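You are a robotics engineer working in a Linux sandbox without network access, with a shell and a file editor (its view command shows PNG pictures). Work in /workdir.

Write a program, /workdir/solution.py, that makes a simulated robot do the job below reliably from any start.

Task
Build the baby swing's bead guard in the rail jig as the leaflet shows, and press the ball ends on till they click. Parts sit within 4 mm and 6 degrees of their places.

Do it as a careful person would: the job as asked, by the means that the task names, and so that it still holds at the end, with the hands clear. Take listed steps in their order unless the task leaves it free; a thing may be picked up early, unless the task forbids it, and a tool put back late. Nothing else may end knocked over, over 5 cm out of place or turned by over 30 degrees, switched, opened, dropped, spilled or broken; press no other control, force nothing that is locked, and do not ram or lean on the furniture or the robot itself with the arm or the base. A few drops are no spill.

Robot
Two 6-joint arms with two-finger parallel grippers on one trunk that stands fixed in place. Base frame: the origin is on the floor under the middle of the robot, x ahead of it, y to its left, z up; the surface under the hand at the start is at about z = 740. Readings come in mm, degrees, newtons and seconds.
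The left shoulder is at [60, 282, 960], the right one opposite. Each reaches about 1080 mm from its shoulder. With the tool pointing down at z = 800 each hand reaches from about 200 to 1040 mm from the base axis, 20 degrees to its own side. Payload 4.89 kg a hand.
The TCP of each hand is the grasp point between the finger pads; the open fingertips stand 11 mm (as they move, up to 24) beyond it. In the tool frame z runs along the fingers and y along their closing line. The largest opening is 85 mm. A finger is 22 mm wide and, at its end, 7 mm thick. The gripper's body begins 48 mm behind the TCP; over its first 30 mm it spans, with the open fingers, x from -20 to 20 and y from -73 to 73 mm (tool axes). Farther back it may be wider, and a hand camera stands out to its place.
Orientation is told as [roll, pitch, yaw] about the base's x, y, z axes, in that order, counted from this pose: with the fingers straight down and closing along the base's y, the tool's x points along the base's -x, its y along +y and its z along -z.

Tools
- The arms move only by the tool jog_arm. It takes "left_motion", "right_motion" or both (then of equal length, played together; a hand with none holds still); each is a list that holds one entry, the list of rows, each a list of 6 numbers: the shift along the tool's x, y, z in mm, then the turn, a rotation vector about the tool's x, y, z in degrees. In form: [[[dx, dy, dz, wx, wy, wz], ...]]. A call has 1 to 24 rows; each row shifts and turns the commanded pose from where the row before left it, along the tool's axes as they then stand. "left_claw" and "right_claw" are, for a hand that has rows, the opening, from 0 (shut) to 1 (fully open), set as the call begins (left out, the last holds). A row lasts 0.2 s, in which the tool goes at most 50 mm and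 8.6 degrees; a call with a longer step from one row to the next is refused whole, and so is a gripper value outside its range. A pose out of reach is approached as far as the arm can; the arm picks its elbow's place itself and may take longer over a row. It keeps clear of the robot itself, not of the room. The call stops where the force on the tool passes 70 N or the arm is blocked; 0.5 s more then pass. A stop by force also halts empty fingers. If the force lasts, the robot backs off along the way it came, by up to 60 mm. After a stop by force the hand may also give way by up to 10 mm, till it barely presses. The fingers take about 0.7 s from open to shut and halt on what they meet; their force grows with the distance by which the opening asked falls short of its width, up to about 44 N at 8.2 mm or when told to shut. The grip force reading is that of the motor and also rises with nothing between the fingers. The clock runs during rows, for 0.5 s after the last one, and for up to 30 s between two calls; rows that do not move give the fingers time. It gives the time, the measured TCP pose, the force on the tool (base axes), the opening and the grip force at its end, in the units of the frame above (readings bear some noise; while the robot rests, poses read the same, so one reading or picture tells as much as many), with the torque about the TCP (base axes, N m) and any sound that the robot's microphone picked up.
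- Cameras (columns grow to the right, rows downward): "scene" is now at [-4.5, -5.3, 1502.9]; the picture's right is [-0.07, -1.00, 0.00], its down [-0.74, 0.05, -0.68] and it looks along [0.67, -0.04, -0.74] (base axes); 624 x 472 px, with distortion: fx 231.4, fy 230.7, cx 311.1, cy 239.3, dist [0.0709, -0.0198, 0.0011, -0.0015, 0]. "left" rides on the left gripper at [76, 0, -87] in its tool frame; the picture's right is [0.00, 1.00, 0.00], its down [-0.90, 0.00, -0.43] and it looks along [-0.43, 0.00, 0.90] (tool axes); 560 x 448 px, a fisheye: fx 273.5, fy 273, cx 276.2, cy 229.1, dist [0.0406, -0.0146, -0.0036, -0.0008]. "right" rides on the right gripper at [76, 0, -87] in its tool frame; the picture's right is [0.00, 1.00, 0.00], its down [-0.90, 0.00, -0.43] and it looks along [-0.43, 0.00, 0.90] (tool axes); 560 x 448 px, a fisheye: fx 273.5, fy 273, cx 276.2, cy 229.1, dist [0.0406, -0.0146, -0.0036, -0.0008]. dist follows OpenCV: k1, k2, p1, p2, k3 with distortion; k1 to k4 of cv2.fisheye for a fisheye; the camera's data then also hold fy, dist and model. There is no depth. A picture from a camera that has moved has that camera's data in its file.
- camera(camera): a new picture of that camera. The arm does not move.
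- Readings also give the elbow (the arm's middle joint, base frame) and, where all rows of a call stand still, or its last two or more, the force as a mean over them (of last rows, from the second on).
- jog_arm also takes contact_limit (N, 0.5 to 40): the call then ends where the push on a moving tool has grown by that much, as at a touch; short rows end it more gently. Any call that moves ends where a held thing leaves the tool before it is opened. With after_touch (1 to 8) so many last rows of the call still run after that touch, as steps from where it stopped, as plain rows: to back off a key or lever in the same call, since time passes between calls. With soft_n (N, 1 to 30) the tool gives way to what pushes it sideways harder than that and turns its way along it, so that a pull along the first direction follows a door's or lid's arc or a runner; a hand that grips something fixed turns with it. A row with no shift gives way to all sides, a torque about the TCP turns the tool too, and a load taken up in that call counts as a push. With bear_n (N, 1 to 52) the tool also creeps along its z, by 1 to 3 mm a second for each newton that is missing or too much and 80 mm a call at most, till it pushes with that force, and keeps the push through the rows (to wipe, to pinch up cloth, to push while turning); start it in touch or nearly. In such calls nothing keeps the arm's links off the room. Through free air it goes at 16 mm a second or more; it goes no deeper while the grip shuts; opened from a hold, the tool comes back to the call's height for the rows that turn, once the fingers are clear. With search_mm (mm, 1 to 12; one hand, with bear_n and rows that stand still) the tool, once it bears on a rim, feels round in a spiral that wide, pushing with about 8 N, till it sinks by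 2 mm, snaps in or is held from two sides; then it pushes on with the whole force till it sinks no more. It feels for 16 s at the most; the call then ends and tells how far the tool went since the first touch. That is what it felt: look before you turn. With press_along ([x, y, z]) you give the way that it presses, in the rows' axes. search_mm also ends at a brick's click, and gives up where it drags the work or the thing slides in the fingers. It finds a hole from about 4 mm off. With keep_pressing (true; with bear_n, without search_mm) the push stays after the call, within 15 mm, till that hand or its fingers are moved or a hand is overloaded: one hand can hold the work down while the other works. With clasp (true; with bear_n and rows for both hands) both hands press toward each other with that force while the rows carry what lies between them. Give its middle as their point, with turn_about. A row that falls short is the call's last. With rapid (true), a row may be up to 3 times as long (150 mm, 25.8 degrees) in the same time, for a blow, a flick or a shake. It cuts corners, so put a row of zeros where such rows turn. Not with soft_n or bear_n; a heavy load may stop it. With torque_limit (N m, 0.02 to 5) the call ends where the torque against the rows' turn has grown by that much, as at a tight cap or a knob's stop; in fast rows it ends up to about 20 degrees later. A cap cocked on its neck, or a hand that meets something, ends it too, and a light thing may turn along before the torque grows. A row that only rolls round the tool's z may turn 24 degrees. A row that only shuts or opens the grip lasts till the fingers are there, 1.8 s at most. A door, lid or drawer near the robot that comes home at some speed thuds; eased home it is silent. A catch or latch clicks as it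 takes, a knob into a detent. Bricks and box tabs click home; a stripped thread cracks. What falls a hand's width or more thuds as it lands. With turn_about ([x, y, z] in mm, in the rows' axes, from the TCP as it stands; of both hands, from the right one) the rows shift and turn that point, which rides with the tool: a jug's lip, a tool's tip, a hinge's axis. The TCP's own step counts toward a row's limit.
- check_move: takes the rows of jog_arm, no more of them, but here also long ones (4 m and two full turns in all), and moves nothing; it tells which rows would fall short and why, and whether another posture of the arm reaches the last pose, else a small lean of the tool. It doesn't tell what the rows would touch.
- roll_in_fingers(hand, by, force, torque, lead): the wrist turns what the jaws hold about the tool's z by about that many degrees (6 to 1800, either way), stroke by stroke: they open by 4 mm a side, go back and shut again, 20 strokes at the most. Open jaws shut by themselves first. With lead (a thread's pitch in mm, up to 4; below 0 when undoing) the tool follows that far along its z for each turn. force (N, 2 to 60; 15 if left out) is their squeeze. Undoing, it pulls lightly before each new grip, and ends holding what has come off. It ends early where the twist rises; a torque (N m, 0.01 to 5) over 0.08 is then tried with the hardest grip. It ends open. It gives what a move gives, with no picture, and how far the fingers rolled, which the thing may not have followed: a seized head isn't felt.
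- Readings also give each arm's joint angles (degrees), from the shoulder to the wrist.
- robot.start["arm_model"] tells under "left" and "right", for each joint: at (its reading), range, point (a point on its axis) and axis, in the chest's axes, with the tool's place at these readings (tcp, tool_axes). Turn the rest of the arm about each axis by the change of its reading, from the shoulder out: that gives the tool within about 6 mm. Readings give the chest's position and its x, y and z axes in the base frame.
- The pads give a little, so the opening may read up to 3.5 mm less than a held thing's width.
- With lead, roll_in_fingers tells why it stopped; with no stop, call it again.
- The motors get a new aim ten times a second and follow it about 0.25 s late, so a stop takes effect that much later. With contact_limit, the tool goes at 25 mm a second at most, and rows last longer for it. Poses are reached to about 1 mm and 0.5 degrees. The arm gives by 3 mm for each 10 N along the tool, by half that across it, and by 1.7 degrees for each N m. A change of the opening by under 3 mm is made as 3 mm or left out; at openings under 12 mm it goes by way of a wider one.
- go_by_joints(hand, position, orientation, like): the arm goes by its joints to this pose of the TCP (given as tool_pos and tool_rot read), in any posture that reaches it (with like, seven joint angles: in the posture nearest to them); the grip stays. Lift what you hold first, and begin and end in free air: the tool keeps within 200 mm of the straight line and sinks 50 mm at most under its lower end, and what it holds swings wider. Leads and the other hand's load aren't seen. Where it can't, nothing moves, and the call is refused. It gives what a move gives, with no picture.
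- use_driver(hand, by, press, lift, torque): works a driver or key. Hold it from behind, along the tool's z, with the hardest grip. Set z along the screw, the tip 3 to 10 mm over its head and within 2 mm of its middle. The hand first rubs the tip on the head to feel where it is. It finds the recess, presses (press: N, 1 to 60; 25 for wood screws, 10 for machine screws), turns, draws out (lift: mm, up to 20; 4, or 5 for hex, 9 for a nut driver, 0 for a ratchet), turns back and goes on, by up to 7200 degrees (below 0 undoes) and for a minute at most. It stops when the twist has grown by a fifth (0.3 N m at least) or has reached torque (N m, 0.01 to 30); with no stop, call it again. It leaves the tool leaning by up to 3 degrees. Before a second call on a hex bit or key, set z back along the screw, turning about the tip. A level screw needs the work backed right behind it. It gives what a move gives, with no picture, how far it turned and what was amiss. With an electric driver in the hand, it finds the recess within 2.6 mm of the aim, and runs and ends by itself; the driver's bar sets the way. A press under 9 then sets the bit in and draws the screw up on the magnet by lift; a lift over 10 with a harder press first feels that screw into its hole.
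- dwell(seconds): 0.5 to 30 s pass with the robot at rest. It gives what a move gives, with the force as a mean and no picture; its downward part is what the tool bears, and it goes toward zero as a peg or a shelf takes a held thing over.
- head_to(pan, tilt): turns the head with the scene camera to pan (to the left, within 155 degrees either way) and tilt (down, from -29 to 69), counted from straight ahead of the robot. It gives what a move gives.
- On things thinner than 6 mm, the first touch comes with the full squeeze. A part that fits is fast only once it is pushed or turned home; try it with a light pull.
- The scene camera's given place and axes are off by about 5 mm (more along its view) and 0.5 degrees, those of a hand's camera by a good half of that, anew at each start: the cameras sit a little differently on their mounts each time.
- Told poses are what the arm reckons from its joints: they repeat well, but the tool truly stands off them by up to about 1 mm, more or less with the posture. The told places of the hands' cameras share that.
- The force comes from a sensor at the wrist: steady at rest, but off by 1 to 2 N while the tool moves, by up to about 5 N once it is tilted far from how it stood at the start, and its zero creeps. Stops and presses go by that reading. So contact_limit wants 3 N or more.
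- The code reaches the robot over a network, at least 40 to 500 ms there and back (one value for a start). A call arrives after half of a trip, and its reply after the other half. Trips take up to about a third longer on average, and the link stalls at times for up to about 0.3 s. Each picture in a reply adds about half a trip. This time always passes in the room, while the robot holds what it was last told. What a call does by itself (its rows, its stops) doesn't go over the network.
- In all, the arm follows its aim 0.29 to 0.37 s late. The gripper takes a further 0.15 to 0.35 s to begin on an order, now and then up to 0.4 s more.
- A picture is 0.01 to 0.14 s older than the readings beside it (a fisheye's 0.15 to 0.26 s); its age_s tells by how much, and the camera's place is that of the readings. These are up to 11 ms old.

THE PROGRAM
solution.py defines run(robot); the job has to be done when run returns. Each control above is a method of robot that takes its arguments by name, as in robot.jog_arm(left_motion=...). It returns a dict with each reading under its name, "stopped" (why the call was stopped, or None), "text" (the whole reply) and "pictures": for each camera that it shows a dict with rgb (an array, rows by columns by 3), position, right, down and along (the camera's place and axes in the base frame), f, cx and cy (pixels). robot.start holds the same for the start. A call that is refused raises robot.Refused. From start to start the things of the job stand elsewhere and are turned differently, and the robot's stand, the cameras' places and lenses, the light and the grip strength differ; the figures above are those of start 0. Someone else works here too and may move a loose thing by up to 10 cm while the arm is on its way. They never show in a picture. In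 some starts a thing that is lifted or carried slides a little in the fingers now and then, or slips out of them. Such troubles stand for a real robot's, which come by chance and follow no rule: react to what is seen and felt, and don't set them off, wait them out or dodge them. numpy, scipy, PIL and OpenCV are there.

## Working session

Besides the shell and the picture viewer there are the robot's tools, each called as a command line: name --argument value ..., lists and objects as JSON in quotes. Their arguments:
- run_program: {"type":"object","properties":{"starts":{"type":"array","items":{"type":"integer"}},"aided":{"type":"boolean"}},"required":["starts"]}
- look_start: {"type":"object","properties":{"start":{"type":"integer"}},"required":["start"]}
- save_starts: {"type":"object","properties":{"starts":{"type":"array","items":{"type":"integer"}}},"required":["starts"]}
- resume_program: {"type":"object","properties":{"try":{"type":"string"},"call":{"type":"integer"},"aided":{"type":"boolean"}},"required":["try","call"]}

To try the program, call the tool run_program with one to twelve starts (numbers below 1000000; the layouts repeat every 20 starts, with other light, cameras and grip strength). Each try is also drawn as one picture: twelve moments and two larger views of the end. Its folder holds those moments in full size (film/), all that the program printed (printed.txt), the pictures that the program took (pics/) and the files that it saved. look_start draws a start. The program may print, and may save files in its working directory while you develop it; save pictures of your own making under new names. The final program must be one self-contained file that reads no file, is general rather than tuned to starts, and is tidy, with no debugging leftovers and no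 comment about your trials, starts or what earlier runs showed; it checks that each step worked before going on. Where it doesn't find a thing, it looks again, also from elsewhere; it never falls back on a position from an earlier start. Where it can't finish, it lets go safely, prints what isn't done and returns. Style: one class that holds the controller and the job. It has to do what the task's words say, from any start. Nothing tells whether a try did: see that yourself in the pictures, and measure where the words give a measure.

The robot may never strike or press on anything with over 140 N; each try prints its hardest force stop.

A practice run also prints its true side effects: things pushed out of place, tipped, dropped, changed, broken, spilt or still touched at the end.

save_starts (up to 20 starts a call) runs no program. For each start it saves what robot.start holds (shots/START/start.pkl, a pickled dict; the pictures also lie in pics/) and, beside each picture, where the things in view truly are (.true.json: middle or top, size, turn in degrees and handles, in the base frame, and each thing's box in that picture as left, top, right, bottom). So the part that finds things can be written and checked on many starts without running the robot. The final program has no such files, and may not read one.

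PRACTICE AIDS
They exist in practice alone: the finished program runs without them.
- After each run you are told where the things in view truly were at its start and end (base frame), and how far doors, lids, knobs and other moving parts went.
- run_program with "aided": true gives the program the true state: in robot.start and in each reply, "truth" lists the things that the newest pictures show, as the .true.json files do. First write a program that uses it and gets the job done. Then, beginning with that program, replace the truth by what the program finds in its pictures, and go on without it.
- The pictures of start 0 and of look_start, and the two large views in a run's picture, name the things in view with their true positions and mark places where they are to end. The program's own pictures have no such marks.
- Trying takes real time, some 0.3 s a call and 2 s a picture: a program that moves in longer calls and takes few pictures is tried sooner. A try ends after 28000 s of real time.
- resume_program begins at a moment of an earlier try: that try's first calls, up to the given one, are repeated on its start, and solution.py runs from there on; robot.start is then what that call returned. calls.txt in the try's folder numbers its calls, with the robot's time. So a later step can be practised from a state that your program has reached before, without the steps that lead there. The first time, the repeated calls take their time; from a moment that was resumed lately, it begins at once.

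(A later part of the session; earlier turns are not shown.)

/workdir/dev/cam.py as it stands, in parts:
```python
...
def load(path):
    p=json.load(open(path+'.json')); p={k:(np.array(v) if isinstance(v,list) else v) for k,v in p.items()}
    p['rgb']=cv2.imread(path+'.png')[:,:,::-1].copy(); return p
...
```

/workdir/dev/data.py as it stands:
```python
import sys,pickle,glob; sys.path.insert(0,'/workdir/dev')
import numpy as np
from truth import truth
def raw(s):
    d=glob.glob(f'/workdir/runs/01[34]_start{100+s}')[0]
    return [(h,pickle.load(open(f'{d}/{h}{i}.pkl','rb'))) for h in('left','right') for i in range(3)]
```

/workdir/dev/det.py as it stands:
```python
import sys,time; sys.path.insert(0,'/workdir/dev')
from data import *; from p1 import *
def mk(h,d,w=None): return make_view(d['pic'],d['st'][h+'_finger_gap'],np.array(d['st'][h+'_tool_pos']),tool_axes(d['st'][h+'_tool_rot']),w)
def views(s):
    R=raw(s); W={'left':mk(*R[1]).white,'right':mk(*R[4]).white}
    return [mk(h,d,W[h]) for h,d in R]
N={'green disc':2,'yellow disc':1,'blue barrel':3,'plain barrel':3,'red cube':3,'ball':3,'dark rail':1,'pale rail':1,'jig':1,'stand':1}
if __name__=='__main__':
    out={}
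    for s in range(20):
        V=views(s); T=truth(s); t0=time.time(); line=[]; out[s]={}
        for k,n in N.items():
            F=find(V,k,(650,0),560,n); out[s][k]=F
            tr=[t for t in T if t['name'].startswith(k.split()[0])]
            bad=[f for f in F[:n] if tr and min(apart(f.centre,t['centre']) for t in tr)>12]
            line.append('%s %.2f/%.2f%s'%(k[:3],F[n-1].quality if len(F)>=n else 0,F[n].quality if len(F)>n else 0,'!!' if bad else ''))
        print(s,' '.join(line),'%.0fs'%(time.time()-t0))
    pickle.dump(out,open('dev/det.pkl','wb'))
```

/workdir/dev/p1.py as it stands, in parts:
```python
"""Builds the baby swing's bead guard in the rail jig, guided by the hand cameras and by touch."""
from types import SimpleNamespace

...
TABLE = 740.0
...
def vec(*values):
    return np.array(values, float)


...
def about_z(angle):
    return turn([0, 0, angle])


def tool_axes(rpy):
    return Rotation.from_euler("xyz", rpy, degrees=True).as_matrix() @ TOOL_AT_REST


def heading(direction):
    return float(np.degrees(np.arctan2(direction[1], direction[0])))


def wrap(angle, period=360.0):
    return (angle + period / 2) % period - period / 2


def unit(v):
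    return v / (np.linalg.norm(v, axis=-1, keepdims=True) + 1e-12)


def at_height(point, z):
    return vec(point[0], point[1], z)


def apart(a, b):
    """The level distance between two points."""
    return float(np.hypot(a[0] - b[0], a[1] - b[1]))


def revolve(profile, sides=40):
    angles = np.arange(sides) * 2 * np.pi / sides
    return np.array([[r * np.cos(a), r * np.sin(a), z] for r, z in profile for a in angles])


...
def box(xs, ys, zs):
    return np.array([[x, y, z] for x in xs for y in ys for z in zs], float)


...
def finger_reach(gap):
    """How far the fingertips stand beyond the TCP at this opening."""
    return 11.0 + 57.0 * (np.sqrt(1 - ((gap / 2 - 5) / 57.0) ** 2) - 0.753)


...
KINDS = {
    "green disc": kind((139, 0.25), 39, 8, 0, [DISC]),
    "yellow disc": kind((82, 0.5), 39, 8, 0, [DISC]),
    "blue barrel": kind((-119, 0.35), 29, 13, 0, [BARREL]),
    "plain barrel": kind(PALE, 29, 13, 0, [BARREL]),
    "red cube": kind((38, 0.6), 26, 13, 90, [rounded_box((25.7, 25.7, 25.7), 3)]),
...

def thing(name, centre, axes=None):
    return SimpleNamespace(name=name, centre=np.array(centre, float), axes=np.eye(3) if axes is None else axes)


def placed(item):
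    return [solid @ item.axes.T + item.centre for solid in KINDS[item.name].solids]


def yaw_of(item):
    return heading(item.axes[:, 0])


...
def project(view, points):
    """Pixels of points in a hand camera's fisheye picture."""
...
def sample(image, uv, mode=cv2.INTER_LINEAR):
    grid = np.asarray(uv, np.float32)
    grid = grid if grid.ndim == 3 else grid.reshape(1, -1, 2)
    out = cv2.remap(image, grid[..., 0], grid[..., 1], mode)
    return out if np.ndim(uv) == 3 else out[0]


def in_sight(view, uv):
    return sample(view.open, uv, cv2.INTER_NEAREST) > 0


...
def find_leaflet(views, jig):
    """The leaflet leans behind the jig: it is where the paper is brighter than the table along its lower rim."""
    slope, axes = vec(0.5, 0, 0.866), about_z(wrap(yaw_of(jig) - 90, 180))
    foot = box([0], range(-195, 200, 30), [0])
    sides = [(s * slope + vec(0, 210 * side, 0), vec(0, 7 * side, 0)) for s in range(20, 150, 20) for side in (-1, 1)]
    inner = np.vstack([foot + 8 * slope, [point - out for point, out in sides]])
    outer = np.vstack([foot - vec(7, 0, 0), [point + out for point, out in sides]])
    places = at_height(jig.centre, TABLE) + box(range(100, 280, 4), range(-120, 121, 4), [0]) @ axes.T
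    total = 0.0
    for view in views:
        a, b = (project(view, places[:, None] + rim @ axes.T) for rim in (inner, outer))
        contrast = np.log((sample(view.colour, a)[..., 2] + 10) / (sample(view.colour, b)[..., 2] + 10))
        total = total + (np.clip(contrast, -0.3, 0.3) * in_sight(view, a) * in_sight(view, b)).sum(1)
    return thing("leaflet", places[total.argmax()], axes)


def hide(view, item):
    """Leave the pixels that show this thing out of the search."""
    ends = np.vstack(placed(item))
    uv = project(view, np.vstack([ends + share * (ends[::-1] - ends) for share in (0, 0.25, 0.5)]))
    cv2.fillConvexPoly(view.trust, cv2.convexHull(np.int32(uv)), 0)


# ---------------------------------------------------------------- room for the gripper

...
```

```bash
cd /workdir; python - <<'EOF'
s=open('dev/p1.py').read()
s=s[:s.index('# ---------------------------------------------------------------- room for the gripper')]+'''# ---------------------------------------------------------------- reach and room
# A pose is the TCP's x, y, z, roll, pitch and yaw.

SIDE = {"left": 1, "right": -1}
LEANS = (0, 12, -12, 24, -24, 32)


def tool_pose(point, yaw=0.0, lean=0.0):
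    return vec(*point, 0, -lean, yaw)


def raised(pose, by):
    return pose + vec(0, 0, by, 0, 0, 0)


def at_level(pose, z):
    return raised(pose, z - pose[2])


def stretch(hand, pose):
    """How far the wrist is from the shoulder at this pose; infinite where the arm can't take it."""
    side, along = SIDE[hand], tool_axes(pose[3:])[:, 2]
    wrist = pose[:3] - 242 * along - vec(60, 420 * side, 960)
    azimuth = heading(wrist) + side * np.degrees(np.arcsin(min(133 / np.hypot(*wrist[:2]), 1)))
    normal = about_z(azimuth)[:, 1]
    length = np.linalg.norm(wrist + 133 * side * normal - 100 * unit(np.cross(along, normal)))
    return length if 175 < length < 806 and abs(pose[5] - azimuth) < 163 else np.inf


def block(xs, ys, zs):
    return box(*[np.linspace(a, b, int((b - a) / 7) + 2) for a, b in (xs, ys, zs)])


@lru_cache
def gripper_points(gap):
    """Points all over the gripper, its camera and the wrist, in the tool's axes."""
    tip, half = finger_reach(gap), gap / 2
    finger = np.vstack([block((-11, 11), (half, half + 7), (-15, tip)), block((-8, 8), (half, half + 13), (-15, tip - 8)),
                        block((-20, 20), (10, half + 14), (-60, -14)), block((-10, 10), (half, half + 33), (-45, -18)),
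                        block((-13, 13), (20, 52 + half / 2), (-62, -45)), block((-13, 13), (20, 70), (-88, -62))])
    body = revolve([(r, z) for r in (15, 30, 45) for z in range(-200, -55, 12)])
    return np.vstack([finger, finger * [1, -1, 1], body, block((-20, 20), (-30, 30), (-60, -48)),
                      block((45, 98), (-26, 26), (-110, -68))])


def room(things):
    """A function that tells the least level distance from points to any of these things that is as high."""
    solids = [solid for item in things for solid in placed(item)]
    tops = [4 * np.ceil(solid[:, 2].max() / 4) for solid in solids]
    levels, corner = np.unique(tops), vec(0, -700)
    free, maps = np.ones((700, 700), np.uint8), [np.full((700, 700), 255, np.uint8)]
    for level in levels[::-1]:
        for solid in (solid for solid, top in zip(solids, tops) if top == level):
            cv2.fillConvexPoly(free, cv2.convexHull(np.int32(np.round((solid[:, :2] - corner) * 8))), 0, shift=4)
        maps.insert(0, np.uint8(np.minimum(2 * cv2.distanceTransform(free, cv2.DIST_L2, 3), 255)))
    maps = np.array(maps)

    def distance(points):
        cols, rows = np.clip(np.round((points[:, :2] - corner) / 2), 0, 699).astype(int).T
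        return float(maps[np.searchsorted(levels, points[:, 2] - 3), rows, cols].min())
    return distance


def in_pose(points, pose):
    return pose[:3] + points @ tool_axes(pose[3:]).T


def opening(name):
    return KINDS[name].width + 14


def top_of(item):
    return np.vstack(placed(item))[:, 2].max()


def bottom_of(item):
    return np.vstack(placed(item))[:, 2].min()


def yaws_for(name, base):
    period = KINDS[name].period
    return [yaw for yaw in (base + period * np.arange(-6, 7) if period else np.arange(-165, 166, 15)) if abs(yaw) < 175]


def grasp_pose(item, yaw, lean, shift):
    """The fingertips stand just over the table; a cube and a spindle are taken higher up, to go lower on the jig."""
    tips = bottom_of(item) + {"red cube": 12, "spindle": 96}.get(item.name, 3)
    angle = np.radians(lean)
    z = tips + finger_reach(KINDS[item.name].width) * np.cos(angle) + 11 * abs(np.sin(angle))
    point = item.centre + shift * item.axes[:, 0] - 12 * tool_axes([0, -lean, yaw])[:, 2]
    return tool_pose(at_height(point, z), yaw, lean)


def comfort(hand, pose, high, distance, gap):
    """The cost of going down to a pose from a height: it grows with a stretched arm and with little room."""
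    length = max(stretch(hand, pose), stretch(hand, at_level(pose, high)))
    if length == np.inf:
        return np.inf
    free = distance(in_pose(gripper_points(gap), pose))
    return max(length - 770, 0) / 8 + max(14 - free, 0) ** 2 / 3 + (100 if free < 2 else 0) + abs(pose[5]) / 45


def plan_move(hands, item, goal, around_item, around_goal):
    """The easiest way to take a thing up and to set it upright at its goal: a hand, a grasp and a last yaw."""
    best, gap = SimpleNamespace(cost=np.inf), opening(item.name)
    high = 940 if item.name == "spindle" else 960
    for hand, lean, shift in product(hands, LEANS, (0, -20, 20, -40, 40) if "rail" in item.name else (0,)):
        base = abs(lean) / 2 + (3 if lean < 0 else 0) + abs(shift) / 5
        grasps = [grasp_pose(item, yaw, lean, shift) for yaw in yaws_for(item.name, yaw_of(item))]
        costs = [base + comfort(hand, grasp, high, around_item, gap) for grasp in grasps]
        for index in np.argsort(costs)[:4 if "rail" in item.name else 1]:
            grasp = grasps[index]
            for yaw in yaws_for(item.name, yaw_of(goal)) if costs[index] < best.cost else ():
                point = goal.centre + about_z(yaw - grasp[5]) @ (grasp[:3] - item.centre)
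                if item.name in BEADS:
                    point[2] = max(point[2], LOWEST_ON_SPINDLE)
                cost = costs[index] + comfort(hand, tool_pose(point, yaw, lean), high, around_goal, gap)
                if cost < best.cost:
                    best = SimpleNamespace(cost=cost, hand=hand, item=item, yaw=grasp[5], lean=lean, shift=shift, last_yaw=yaw)
    return best
'''
s=s.replace('from types import SimpleNamespace','from functools import lru_cache\nfrom itertools import product\nfrom types import SimpleNamespace')
s=s.replace('''

def thing(name''','''
LAYERS = (("green disc", "blue barrel", "green disc"),
          ("plain barrel", "yellow disc", "plain barrel"),
          ("red cube", "plain barrel", "red cube"),
          ("blue barrel", "red cube", "blue barrel"))
BEADS = sorted({name for layer in LAYERS for name in layer})
HOLES = (80, 0, -80)          # along a rail, from the left
LOWEST_ON_SPINDLE = TABLE + 121   # of the TCP, where the spindle's peg nearly meets the palm


def thing(name''',1)
s=s.replace('''    slope, axes = vec(0.5, 0, 0.866), about_z(wrap(yaw_of(jig) - 90, 180))
''','''    slope, square = vec(0.5, 0, 0.866), wrap(yaw_of(jig) - 90, 180)
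''')
old=s[s.index('    places = at_height(jig.centre, TABLE)'):s.index('def hide')]
s=s.replace(old,'''    places = at_height(jig.centre, TABLE) + box(range(100, 260, 5), range(-120, 121, 5), [0]) @ about_z(square).T
    turns = [about_z(square + angle) for angle in range(-6, 7, 3)]
    scores = np.zeros((len(turns), len(places)))
    for view, (index, axes) in product(views, enumerate(turns)):
        a, b = (project(view, places[:, None] + rim @ axes.T) for rim in (inner, outer))
        contrast = np.log((sample(view.colour, a)[..., 2] + 10) / (sample(view.colour, b)[..., 2] + 10))
        scores[index] += (np.clip(contrast, -0.3, 0.3) * in_sight(view, a) * in_sight(view, b)).sum(1)
    index, place = np.unravel_index(scores.argmax(), scores.shape)
    return thing("leaflet", places[place], turns[index])


''')
open('dev/p1.py','w').write(s)
EOF
cat > dev/clear.py <<'EOF'
import sys; sys.path.insert(0,'/workdir/dev')
from det import *
out=pickle.load(open('dev/det.pkl','rb'))
for s in range(20):
    t0=time.time(); J=out[s]['jig'][0]; V=views(s); L=find_leaflet(V,J); J.axes=about_z(90)
    T=[f for k,F in out[s].items() for f in F[:N[k]] if not(s==7 and f.quality<.4 and k=='ball')]; S=out[s]['stand'][0]
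    T+=[thing('spindle',at_height(S.centre+S.axes[:,0]*d,821.5)) for d in(-45,0,45)]+[L,thing('plate',J.centre,J.axes)]
    H=[J.centre+J.axes[:,0]*d for d in HOLES]; top=[778]*3
    G=[thing('dark rail',at_height(J.centre,765),J.axes)]+[thing('spindle',at_height(h,830.5)) for h in H]
    for layer in LAYERS:
        for i,n in enumerate(layer): m=KINDS[n].middle; G.append(thing(n,at_height(H[i],top[i]+m),J.axes)); top[i]+=2*m
    G+=[thing('pale rail',at_height(J.centre,882),J.axes)]+[thing('ball',at_height(h,903.5)) for h in H]
    B=[]; line=[]
    for g in G:
        ag=room([o for o in T+B if top_of(o)>bottom_of(g)+2 and apart(o.centre,g.centre)>20])
        P=[plan_move(SIDE,t,g,room([o for o in T+B if o is not t]),ag) for t in T if t.name==g.name]
        if not P: continue
        p=min(P,key=lambda p:p.cost)
        if p.cost==np.inf: line.append('NONE '+g.name); continue
        T=[o for o in T if o is not p.item]
        if p.cost>13:
            c=room(T+B)(in_pose(gripper_points(opening(g.name)),grasp_pose(p.item,p.yaw,p.lean,p.shift)))
            line.append('%s %s c%.0f free%.0f y%.0f/%.0f l%d s%d;'%(g.name[:3],p.hand[0],p.cost,c,p.yaw,p.last_yaw,p.lean,p.shift))
        B.append(g)
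    print(s,(L.centre-J.centre)[:2].round(),round(yaw_of(L)),*line,'%.0fs'%(time.time()-t0),flush=True)
EOF
python dev/clear.py
```

```text
0 [170.   0.] 0 dar l c39 free5 y87/-90 l0 s-40; 8s
1 [175.   5.] 0 pal l c31 free5 y88/-90 l0 s0; 8s
2 [170.  -1.] 0 pal l c18 free13 y89/-90 l12 s-40; 8s
3 [160.   5.] 3 8s
4 [170.   1.] 0 8s
5 [160. -25.] 0 8s
6 [155.  16.] -3 dar l c20 free7 y89/-90 l0 s0; pla l c166 free0 y0/0 l0 s0; red l c17 free42 y-77/-0 l24 s0; blu r c14 free72 y0/0 l24 s0; pal l c167 free1 y-89/-90 l0 s20; 8s
7 [165. -25.] 0 7s
8 [175.  -5.] 0 dar l c20 free9 y-86/-90 l0 s40; 8s
9 [170.   0.] 0 red l c19 free28 y-58/-0 l32 s0; 8s
10 [175.  -1.] 0 7s
11 [170.   1.] 0 blu r c165 free0 y0/0 l0 s0; 8s
12 [160.   4.] 0 8s
13 [160.  35.] 0 8s
14 [175.   0.] 0 7s
15 [140.  40.] 0 pal l c16 free9 y86/-90 l0 s20; 7s
16 [155.  36.] 0 pal l c168 free1 y88/-90 l0 s-40; 7s
17 [175.  -5.] 0 red l c34 free5 y-55/-0 l12 s0; 7s
18 [170.  -1.] 0 dar l c15 free11 y85/-90 l0 s-40; pal r c13 free15 y99/-90 l12 s0; 7s
19 [145.  60.] -3 pal l c16 free9 y88/90 l0 s-20; 7s
```

```bash
cd /workdir; ls; ls dev runs; wc -l dev/*.py; cat dev/p1.py
```

```text
dev
m0.png
m1.png
m2.png
m3.png
pics
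runs
shots
solution.py
start0
v.png
v2.png
dev:
ballfit.py
base.py
cam.py
clear.py
data.py
det.pkl
det.py
exp_common.py
fit1.py
leaf.py
meas1.py
meas2.py
p1.py
sheet.py
showdet.py
stats.pkl
stats.py
truth.py
vis.py
weak.py

runs:
002_start1
003_start0
004_start0
005_start0
006_start0
007_start0
008_start0
009_start0
010_start0
011_start0
012_start0
013_start100
013_start101
013_start102
013_start103
013_start104
013_start105
013_start106
013_start107
013_start108
013_start109
014_start110
014_start111
014_start112
014_start113
014_start114
014_start115
014_start116
014_start117
014_start118
014_start119
015_start6
   29 dev/ballfit.py
   51 dev/base.py
   35 dev/cam.py
   25 dev/clear.py
    6 dev/data.py
   18 dev/det.py
    9 dev/exp_common.py
   92 dev/fit1.py
   15 dev/leaf.py
   16 dev/meas1.py
   57 dev/meas2.py
  509 dev/p1.py
   10 dev/sheet.py
   14 dev/showdet.py
   37 dev/stats.py
    7 dev/truth.py
  258 dev/vis.py
   16 dev/weak.py
 1204 total
"""Builds the baby swing's bead guard in the rail jig, guided by the hand cameras and by touch."""
from functools import lru_cache
from itertools import product
from types import SimpleNamespace

import cv2
import numpy as np
from scipy.optimize import least_squares
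from scipy.spatial.transform import Rotation

# ---------------------------------------------------------------- geometry (mm, degrees)

TABLE = 740.0
UP = np.array([0.0, 0.0, 1.0])
TOOL_AT_REST = np.diag([-1.0, 1.0, -1.0])


def vec(*values):
    return np.array(values, float)


def turn(rotvec):
    return Rotation.from_rotvec(rotvec, degrees=True).as_matrix()


def about_z(angle):
    return turn([0, 0, angle])


def tool_axes(rpy):
    return Rotation.from_euler("xyz", rpy, degrees=True).as_matrix() @ TOOL_AT_REST


def heading(direction):
    return float(np.degrees(np.arctan2(direction[1], direction[0])))


def wrap(angle, period=360.0):
    return (angle + period / 2) % period - period / 2


def unit(v):
    return v / (np.linalg.norm(v, axis=-1, keepdims=True) + 1e-12)


def at_height(point, z):
    return vec(point[0], point[1], z)


def apart(a, b):
    """The level distance between two points."""
    return float(np.hypot(a[0] - b[0], a[1] - b[1]))


def revolve(profile, sides=40):
    angles = np.arange(sides) * 2 * np.pi / sides
    return np.array([[r * np.cos(a), r * np.sin(a), z] for r, z in profile for a in angles])


def barrel(r_mid, r_end, height):
    return revolve([(r_mid - (r_mid - r_end) * s * s, s * height / 2) for s in np.linspace(-1, 1, 9)])


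def dome(radius, lowest, step, sides):
    return revolve([(radius * np.cos(a), radius * np.sin(a)) for a in np.radians(range(lowest, 91, step))], sides)


def box(xs, ys, zs):
    return np.array([[x, y, z] for x in xs for y in ys for z in zs], float)


def rounded_box(size, radius):
    corners, ball = box(*[(radius - s / 2, s / 2 - radius) for s in size]), dome(radius, -90, 30, 12)
    return np.unique(np.round([c + p for c in corners for p in ball if (c * p).min() > -1e-6], 4), axis=0)


def finger_reach(gap):
    """How far the fingertips stand beyond the TCP at this opening."""
    return 11.0 + 57.0 * (np.sqrt(1 - ((gap / 2 - 5) / 57.0) ** 2) - 0.753)


# ---------------------------------------------------------------- the parts

def kind(colour, width, middle, period, solids):
    """colour: hue and usual strength; middle: its height over the table; period: of its symmetry (0: round)."""
    return SimpleNamespace(hue=colour[0], strength=colour[1], width=width, middle=middle, period=period, solids=solids)


def jig_pockets():
    blocks = []
    for end in (-1, 1):
        blocks.append(box((end * 131.2, end * 142.8), (-27.8, 27.8), (-7, 6.4)))
        blocks += [box((end * 101.2, end * 131.2), (s * 16.2, s * 27.8), (-7, 6.4)) for s in (-1, 1)]
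    return blocks


PALE, DARK = (71, 0.2), (51, 0.3)
DISC, BARREL = barrel(19.4, 18, 15.8), barrel(14.4, 11, 26)
SHAFT, PEG = revolve([(5, -73.5), (5, 62.5)], 20), revolve([(3.5, 62.5), (3.5, 73.5)], 20)
KINDS = {
    "green disc": kind((139, 0.25), 39, 8, 0, [DISC]),
    "yellow disc": kind((82, 0.5), 39, 8, 0, [DISC]),
    "blue barrel": kind((-119, 0.35), 29, 13, 0, [BARREL]),
    "plain barrel": kind(PALE, 29, 13, 0, [BARREL]),
    "red cube": kind((38, 0.6), 26, 13, 90, [rounded_box((25.7, 25.7, 25.7), 3)]),
    "ball": kind(DARK, 28, 10.5, 0, [dome(13.9, -50, 7, 40)]),
    "dark rail": kind(DARK, 30, 13, 180, [rounded_box((259.4, 29.7, 25.8), 1.5)]),
    "pale rail": kind(PALE, 30, 10, 180, [rounded_box((259.4, 29.7, 19.8), 1.5)]),
    "spindle": kind(PALE, 10, 81.5, 0, [SHAFT, PEG]),
    "jig": kind(PALE, 56, 19, 180, jig_pockets()),
    "plate": kind(PALE, 74, 19, 180, [box((-156, 156), (-38, 38), (-19, -7))]),
    "leaflet": kind(PALE, 420, 0, 360, [box((s / 2, 297 - s / 2), (-212, 212), (0, s * 0.866 + 13)) for s in range(0, 297, 15)]),
    "stand": kind(PALE, 50, 14, 180, [box((-67.4, 67.4), (-25, 25), (-14, 13.5))]),
}

LAYERS = (("green disc", "blue barrel", "green disc"),
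          ("plain barrel", "yellow disc", "plain barrel"),
          ("red cube", "plain barrel", "red cube"),
          ("blue barrel", "red cube", "blue barrel"))
BEADS = sorted({name for layer in LAYERS for name in layer})
HOLES = (80, 0, -80)          # along a rail, from the left
LOWEST_ON_SPINDLE = TABLE + 121   # of the TCP, where the spindle's peg nearly meets the palm


def thing(name, centre, axes=None):
    return SimpleNamespace(name=name, centre=np.array(centre, float), axes=np.eye(3) if axes is None else axes)


def placed(item):
    return [solid @ item.axes.T + item.centre for solid in KINDS[item.name].solids]


def yaw_of(item):
    return heading(item.axes[:, 0])


# ---------------------------------------------------------------- pictures

OPPONENTS = np.float32([[1, -1, 0], [0.5, 0.5, -1], [1 / 3, 1 / 3, 1 / 3]]).T


def project(view, points):
    """Pixels of points in a hand camera's fisheye picture."""
    x, y, z = np.moveaxis((np.asarray(points, float) - view.origin) @ view.axes, -1, 0)
    k, r = view.dist, np.hypot(x, y) + 1e-9
    t = np.arctan2(r, z)
    t2 = np.minimum(t * t, 1.7)
    s = t * (1 + t2 * (k[0] + t2 * (k[1] + t2 * (k[2] + t2 * k[3])))) / r
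    return np.stack([x * s, y * s], -1) * view.focal + view.middle


def sample(image, uv, mode=cv2.INTER_LINEAR):
    grid = np.asarray(uv, np.float32)
    grid = grid if grid.ndim == 3 else grid.reshape(1, -1, 2)
    out = cv2.remap(image, grid[..., 0], grid[..., 1], mode)
    return out if np.ndim(uv) == 3 else out[0]


def in_sight(view, uv):
    return sample(view.open, uv, cv2.INTER_NEAREST) > 0


def make_view(picture, gap, tcp, tool, white=None):
    """A picture made ready for measuring. white is the table's colour in this camera, if it is known already."""
    view = SimpleNamespace(dist=picture["dist"], focal=vec(picture["f"], picture["fy"]),
                           middle=vec(picture["cx"], picture["cy"]), tcp=tcp, tool=tool)
    view.told = (np.array(picture["position"], float), np.stack([picture[k] for k in ("right", "down", "along")], 1))
    view.origin, view.axes = view.told
    rgb = np.asarray(picture["rgb"], np.float32)
    view.open = clear_of_gripper(view, rgb.shape[:2], gap)
    view.trust = view.open * np.float32(np.where(rgb[..., 1] < 245, 1, 0.3))
    view.colour = rgb @ OPPONENTS
    logs = np.log(cv2.GaussianBlur(rgb, (0, 0), 0.7) + 10)
    view.white = table_colour(view, logs) if white is None else white
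    logs -= view.white
    red, green, blue = np.moveaxis(logs, -1, 0)
    clipped = np.clip((rgb[..., 0] - 225) / 20, 0, 1)
    logs[..., 0] += clipped * np.maximum(green + 0.33 * (green - blue) - red, 0)   # the red that bright wood loses
    view.chroma = logs @ OPPONENTS[:, :2]
    return view


def table_colour(view, logs):
    uv = project(view, box(range(350, 750, 10), range(-300, 300, 10), [TABLE]))
    colours = sample(logs, uv[in_sight(view, uv)])
    colours = colours[colours.max(1) <= np.percentile(colours.max(1), 60)]
    return np.median(colours - colours.mean(1, keepdims=True), 0)


def clear_of_gripper(view, shape, gap):
    """A mask of the pixels that show the room, not the gripper or the lens's rim."""
    rows, cols = np.indices(shape)
    mask = np.zeros(shape, np.uint8)
    mask[3:385, 3:-3] = 1
    mask[np.hypot(cols - view.middle[0], rows - view.middle[1]) > 283] = 0
    tip = finger_reach(gap)
    for side in (-1, 1):
        pad = box((-12, 12.5), (side * (gap / 2 - 1), side * (gap / 2 + 12)), (tip - 60, tip + 2.5))
        links = box((-20, 20), (side * (gap / 2 + 2), side * 90), (tip - 60, tip - 36))
        for solid in (pad, links):
            uv = project(view, view.tcp + solid @ view.tool.T)
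            cv2.fillConvexPoly(mask, cv2.convexHull(np.round(uv).astype(np.int32)), 0)
    return mask


def correct(view, mount):
    """Apply a camera's mounting error (shift in mm, turn in degrees, in its own axes)."""
    origin, axes = view.told
    view.origin, view.axes = origin + axes @ mount[:3], axes @ turn(mount[3:])
    return view


def tint(chroma, name):
    """How well colours match a kind of part, from 0 to 1."""
    part = KINDS[name]
    along, across = np.moveaxis(chroma @ np.float32(about_z(part.hue)[:2, :2]), -1, 0)
    return np.clip(along / part.strength, 0, 1) * np.exp(-(across / (0.045 + 0.13 * np.abs(along))) ** 2)


def outline(view, solids, spacing=2.5):
    """Points along the outline of a union of convex solids, their pixels and the outward normals there."""
    ahead = unit(np.vstack(solids).mean(0) - view.origin)
    across = unit(np.cross(ahead, [0.3, 0.1, 0.2]))
    plane = np.stack([across, np.cross(ahead, across)], 1) * view.focal[0]
    flats = [(s - view.origin) @ plane / np.maximum((s - view.origin) @ ahead, 5)[:, None] for s in solids]
    hulls = [cv2.convexHull(f.astype(np.float32), returnPoints=False).ravel() for f in flats]
    points, tangents = [], []
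    for i, (solid, flat, hull) in enumerate(zip(solids, flats, hulls)):
        start, end = hull, np.roll(hull, -1)
        lengths = np.linalg.norm(flat[end] - flat[start], axis=1)
        run = np.r_[0, np.cumsum(lengths)]
        count = min(int(run[-1] / spacing) + 8, 400)
        along = (np.arange(count) + 0.5) * run[-1] / count
        edge = np.searchsorted(run, along) - 1
        share = ((along - run[edge]) / lengths[edge])[:, None]
        a, b = start[edge], end[edge]
        spot, keep = flat[a] + share * (flat[b] - flat[a]), np.ones(count, bool)
        for j, (other, ring) in enumerate(zip(flats, hulls)):
            if j != i:
                side = unit(np.roll(other[ring], -1, 0) - other[ring])
                offset = spot[:, None] - other[ring]
                keep &= (offset[..., 0] * side[:, 1] - offset[..., 1] * side[:, 0]).max(1) > 1.5
        points.append((solid[a] + share * (solid[b] - solid[a]))[keep])
        tangents.append(unit(solid[b] - solid[a])[keep])
    points, tangents = np.vstack(points), np.vstack(tangents)
    uv = project(view, points)
    step = unit(project(view, points + 0.1 * tangents) - uv)
    return points, uv, np.stack([step[:, 1], -step[:, 0]], 1)


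def find_edges(view, uv, normals, hue, reach):
    """Along each normal, the offset at which the thing's colour ends, and how sharply it does."""
    t = np.arange(-reach - 0.75, reach + 0.76, 0.25)
    line = uv[:, None] + t[None, :, None] * normals[:, None]
    sideways = 0.7 * normals[:, None, ::-1] * [-1, 1]
    profile = sum(sample(view.colour, line + s * sideways, cv2.INTER_CUBIC) for s in (-1, 0, 1)) / 3
    fall, t = profile[:, :-6] - profile[:, 6:], t[3:-3]
    score = fall[..., :2] @ about_z(hue)[:2, 0] + 0.2 * np.abs(fall[..., 2])
    rows = np.arange(len(uv))
    best = np.clip((score * (1 - 0.3 * (t / reach) ** 2)).argmax(1), 1, len(t) - 2)
    a, b, c = score[rows, best - 1], score[rows, best], score[rows, best + 1]
    return t[best] + 0.25 * np.clip(0.5 * (a - c) / np.minimum(a - 2 * b + c, -1e-6), -1, 1), b


def fit(views, guess, slack, frame=np.eye(3), reaches=(6, 4, 2.5, 2, 2), pivot=None):
    """Move a thing till its outline lies on the pictures' edges.

    slack: how far it may be off along and about the axes of frame (0 holds it).
    In the result, seen is the share of the outline in sight, support the share of that which met
    an edge, and match how well the colour inside the outline suits the thing."""
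    item, hue = thing(guess.name, guess.centre, guess.axes), KINDS[guess.name].hue
    slack, total = np.array(slack, float), np.zeros(6)
    arm = np.zeros(3) if pivot is None else (pivot - guess.centre) @ guess.axes
    for reach in reaches:
        rows, offsets, strengths, colours, count = [], [], [], [], 0
        hinge = item.centre + item.axes @ arm
        for view in views:
            points, uv, normals = outline(view, placed(item))
            count += len(uv)
            keep = in_sight(view, uv)
            if keep.sum() < 4:
                continue
            points, uv, normals = points[keep], uv[keep], normals[keep]
            offset, strength = find_edges(view, uv, normals, hue, reach)
            pull = np.stack([((project(view, points + 0.1 * e) - uv) * normals).sum(1) * 10 for e in np.eye(3)], 1)
            rows.append(np.c_[pull @ frame, np.radians(np.cross(points - hinge, pull) @ frame)] * slack)
            offsets.append(offset)
            strengths.append(strength)
            colours.append(sample(view.chroma, uv - normals * 3 * np.linalg.norm(pull, axis=1, keepdims=True)))
        if not rows:
            item.support = item.seen = item.match = 0.0
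            return item
        rows, offsets, strengths = np.vstack(rows), np.concatenate(offsets), np.concatenate(strengths)
        step, sharp = np.zeros(6), np.clip(strengths / 8, 0.01, 1) ** 2
        for _ in range(8):
            weight = sharp / (1 + ((offsets - rows @ step) / (reach / 5)) ** 2)
            normal = rows.T @ (rows * weight[:, None]) + np.eye(6)
            step = np.linalg.solve(normal, rows.T @ (weight * offsets) - total)
        total += step
        move = step * slack
        item.axes = turn(frame @ move[3:]) @ item.axes
        item.centre = hinge + frame @ move[:3] - item.axes @ arm
        item.support = float(np.mean((np.abs(offsets - rows @ step) < 0.8) & (strengths > 3.5)))
        item.seen = len(offsets) / count
        item.match = float(np.mean(tint(np.vstack(colours), item.name)))
    return item


# ---------------------------------------------------------------- finding things on the table

CELL = 3.0


def template(name, yaw):
    """A top view of a kind of part that rewards its colour inside its outline and punishes it just outside."""
    solids = [s[:, :2] / CELL for s in placed(thing(name, (0, 0, 0), about_z(yaw)))]
    half = int(np.abs(np.vstack(solids)).max()) + 7
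    inside = np.zeros((2 * half + 1, 2 * half + 1), np.uint8)
    for solid in solids:
        cv2.fillConvexPoly(inside, cv2.convexHull(np.int32(np.round((solid + half) * 16))), 1, shift=4)
    distance = cv2.distanceTransform(1 - inside, cv2.DIST_L2, 3)
    margin = (distance > 1.5) & (distance < 5)
    return np.float32(inside / inside.sum() - margin / margin.sum())


def scan(views, name, middle, span, count):
    """The likeliest places of a kind of part within span of middle, judged by colour alone."""
    part, steps = KINDS[name], np.arange(-span, span, CELL)
    grid = np.dstack([*np.meshgrid(middle[0] + steps, middle[1] + steps), np.full((len(steps),) * 2, TABLE + part.middle)])
    total, weights = 0.0, 1e-3
    for view in views:
        uv = project(view, grid)
        weight = sample(view.trust, uv) * unit(view.origin - grid)[..., 2] ** 6
        total, weights = total + weight * tint(sample(view.chroma, uv), name), weights + weight
    yaws = np.arange(0, part.period or 1, 15 if part.period == 90 else 4)
    scores = np.array([cv2.filter2D(np.float32(total / weights), -1, template(name, yaw)) for yaw in yaws])
    best = scores.max(0)
    peaks = np.argwhere((best == cv2.dilate(best, np.ones((13, 13)))) & (best > 0.12))
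    peaks = sorted(map(tuple, peaks), key=lambda peak: -best[peak])[:count]
    return [(thing(name, grid[peak], about_z(yaws[scores[:, peak[0], peak[1]].argmax()])), best[peak]) for peak in peaks]


def best_views(views, item, count=2):
    def merit(view):
        return in_sight(view, outline(view, placed(item), 10)[1]).mean() ** 2 * unit(view.origin - item.centre)[2]
    return sorted(views, key=merit, reverse=True)[:count]


def level_slack(name, shift):
    return [shift, shift, 0, 0, 0, {0: 0, 90: 15, 180: 3}[KINDS[name].period]]


def find(views, name, middle, span, count):
    """Parts of one kind that stand on the table, the surest first."""
    found = []
    for guess, score in scan(views, name, middle, span, count + 4):
        fits = [fit([view], guess, level_slack(name, 5)) for view in best_views(views, guess)]
        item = max(fits, key=lambda f: f.support * f.seen)
        item.quality = item.support ** 2 * item.seen * np.sqrt(score * item.match)
        item.score = score
        found.append(item)
    return sorted(found, key=lambda item: -item.quality)


def find_leaflet(views, jig):
    """The leaflet leans behind the jig: it is where the paper is brighter than the table along its lower rim."""
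    slope, square = vec(0.5, 0, 0.866), wrap(yaw_of(jig) - 90, 180)
    foot = box([0], range(-195, 200, 30), [0])
    sides = [(s * slope + vec(0, 210 * side, 0), vec(0, 7 * side, 0)) for s in range(20, 150, 20) for side in (-1, 1)]
    inner = np.vstack([foot + 8 * slope, [point - out for point, out in sides]])
    outer = np.vstack([foot - vec(7, 0, 0), [point + out for point, out in sides]])
    places = at_height(jig.centre, TABLE) + box(range(100, 260, 5), range(-120, 121, 5), [0]) @ about_z(square).T
    turns = [about_z(square + angle) for angle in range(-6, 7, 3)]
    scores = np.zeros((len(turns), len(places)))
    for view, (index, axes) in product(views, enumerate(turns)):
        a, b = (project(view, places[:, None] + rim @ axes.T) for rim in (inner, outer))
        contrast = np.log((sample(view.colour, a)[..., 2] + 10) / (sample(view.colour, b)[..., 2] + 10))
        scores[index] += (np.clip(contrast, -0.3, 0.3) * in_sight(view, a) * in_sight(view, b)).sum(1)
    index, place = np.unravel_index(scores.argmax(), scores.shape)
    return thing("leaflet", places[place], turns[index])


def hide(view, item):
    """Leave the pixels that show this thing out of the search."""
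    ends = np.vstack(placed(item))
    uv = project(view, np.vstack([ends + share * (ends[::-1] - ends) for share in (0, 0.25, 0.5)]))
    cv2.fillConvexPoly(view.trust, cv2.convexHull(np.int32(uv)), 0)


# ---------------------------------------------------------------- reach and room
# A pose is the TCP's x, y, z, roll, pitch and yaw.

SIDE = {"left": 1, "right": -1}
LEANS = (0, 12, -12, 24, -24, 32)


def tool_pose(point, yaw=0.0, lean=0.0):
    return vec(*point, 0, -lean, yaw)


def raised(pose, by):
    return pose + vec(0, 0, by, 0, 0, 0)


def at_level(pose, z):
    return raised(pose, z - pose[2])


def stretch(hand, pose):
    """How far the wrist is from the shoulder at this pose; infinite where the arm can't take it."""
    side, along = SIDE[hand], tool_axes(pose[3:])[:, 2]
    wrist = pose[:3] - 242 * along - vec(60, 420 * side, 960)
    azimuth = heading(wrist) + side * np.degrees(np.arcsin(min(133 / np.hypot(*wrist[:2]), 1)))
    normal = about_z(azimuth)[:, 1]
    length = np.linalg.norm(wrist + 133 * side * normal - 100 * unit(np.cross(along, normal)))
    return length if 175 < length < 806 and abs(pose[5] - azimuth) < 163 else np.inf


def block(xs, ys, zs):
    return box(*[np.linspace(a, b, int((b - a) / 7) + 2) for a, b in (xs, ys, zs)])


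@lru_cache
def gripper_points(gap):
    """Points all over the gripper, its camera and the wrist, in the tool's axes."""
    tip, half = finger_reach(gap), gap / 2
    finger = np.vstack([block((-11, 11), (half, half + 7), (-15, tip)), block((-8, 8), (half, half + 13), (-15, tip - 8)),
                        block((-20, 20), (10, half + 14), (-60, -14)), block((-10, 10), (half, half + 33), (-45, -18)),
                        block((-13, 13), (20, 52 + half / 2), (-62, -45)), block((-13, 13), (20, 70), (-88, -62))])
    body = revolve([(r, z) for r in (15, 30, 45) for z in range(-200, -55, 12)])
    return np.vstack([finger, finger * [1, -1, 1], body, block((-20, 20), (-30, 30), (-60, -48)),
                      block((45, 98), (-26, 26), (-110, -68))])


def room(things):
    """A function that tells the least level distance from points to any of these things that is as high."""
    solids = [solid for item in things for solid in placed(item)]
    tops = [4 * np.ceil(solid[:, 2].max() / 4) for solid in solids]
    levels, corner = np.unique(tops), vec(0, -700)
    free, maps = np.ones((700, 700), np.uint8), [np.full((700, 700), 255, np.uint8)]
    for level in levels[::-1]:
        for solid in (solid for solid, top in zip(solids, tops) if top == level):
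            cv2.fillConvexPoly(free, cv2.convexHull(np.int32(np.round((solid[:, :2] - corner) * 8))), 0, shift=4)
        maps.insert(0, np.uint8(np.minimum(2 * cv2.distanceTransform(free, cv2.DIST_L2, 3), 255)))
    maps = np.array(maps)

    def distance(points):
        cols, rows = np.clip(np.round((points[:, :2] - corner) / 2), 0, 699).astype(int).T
        return float(maps[np.searchsorted(levels, points[:, 2] - 3), rows, cols].min())
    return distance


def in_pose(points, pose):
    return pose[:3] + points @ tool_axes(pose[3:]).T


def opening(name):
    return KINDS[name].width + 14


def top_of(item):
    return np.vstack(placed(item))[:, 2].max()


def bottom_of(item):
    return np.vstack(placed(item))[:, 2].min()


def yaws_for(name, base):
    period = KINDS[name].period
    return [yaw for yaw in (base + period * np.arange(-6, 7) if period else np.arange(-165, 166, 15)) if abs(yaw) < 175]


def grasp_pose(item, yaw, lean, shift):
    """The fingertips stand just over the table; a cube and a spindle are taken higher up, to go lower on the jig."""
    tips = bottom_of(item) + {"red cube": 12, "spindle": 96}.get(item.name, 3)
    angle = np.radians(lean)
    z = tips + finger_reach(KINDS[item.name].width) * np.cos(angle) + 11 * abs(np.sin(angle))
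    point = item.centre + shift * item.axes[:, 0] - 12 * tool_axes([0, -lean, yaw])[:, 2]
    return tool_pose(at_height(point, z), yaw, lean)


def comfort(hand, pose, high, distance, gap):
    """The cost of going down to a pose from a height: it grows with a stretched arm and with little room."""
    length = max(stretch(hand, pose), stretch(hand, at_level(pose, high)))
    if length == np.inf:
        return np.inf
    free = distance(in_pose(gripper_points(gap), pose))
    return max(length - 770, 0) / 8 + max(14 - free, 0) ** 2 / 3 + (100 if free < 2 else 0) + abs(pose[5]) / 45


def plan_move(hands, item, goal, around_item, around_goal):
    """The easiest way to take a thing up and to set it upright at its goal: a hand, a grasp and a last yaw."""
    best, gap = SimpleNamespace(cost=np.inf), opening(item.name)
    high = 940 if item.name == "spindle" else 960
    for hand, lean, shift in product(hands, LEANS, (0, -20, 20, -40, 40) if "rail" in item.name else (0,)):
        base = abs(lean) / 2 + (3 if lean < 0 else 0) + abs(shift) / 5
        grasps = [grasp_pose(item, yaw, lean, shift) for yaw in yaws_for(item.name, yaw_of(item))]
        costs = [base + comfort(hand, grasp, high, around_item, gap) for grasp in grasps]
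        for index in np.argsort(costs)[:4 if "rail" in item.name else 1]:
            grasp = grasps[index]
            for yaw in yaws_for(item.name, yaw_of(goal)) if costs[index] < best.cost else ():
                point = goal.centre + about_z(yaw - grasp[5]) @ (grasp[:3] - item.centre)
                if item.name in BEADS:
                    point[2] = max(point[2], LOWEST_ON_SPINDLE)
                cost = costs[index] + comfort(hand, tool_pose(point, yaw, lean), high, around_goal, gap)
                if cost < best.cost:
                    best = SimpleNamespace(cost=cost, hand=hand, item=item, yaw=grasp[5], lean=lean, shift=shift, last_yaw=yaw)
    return best
```

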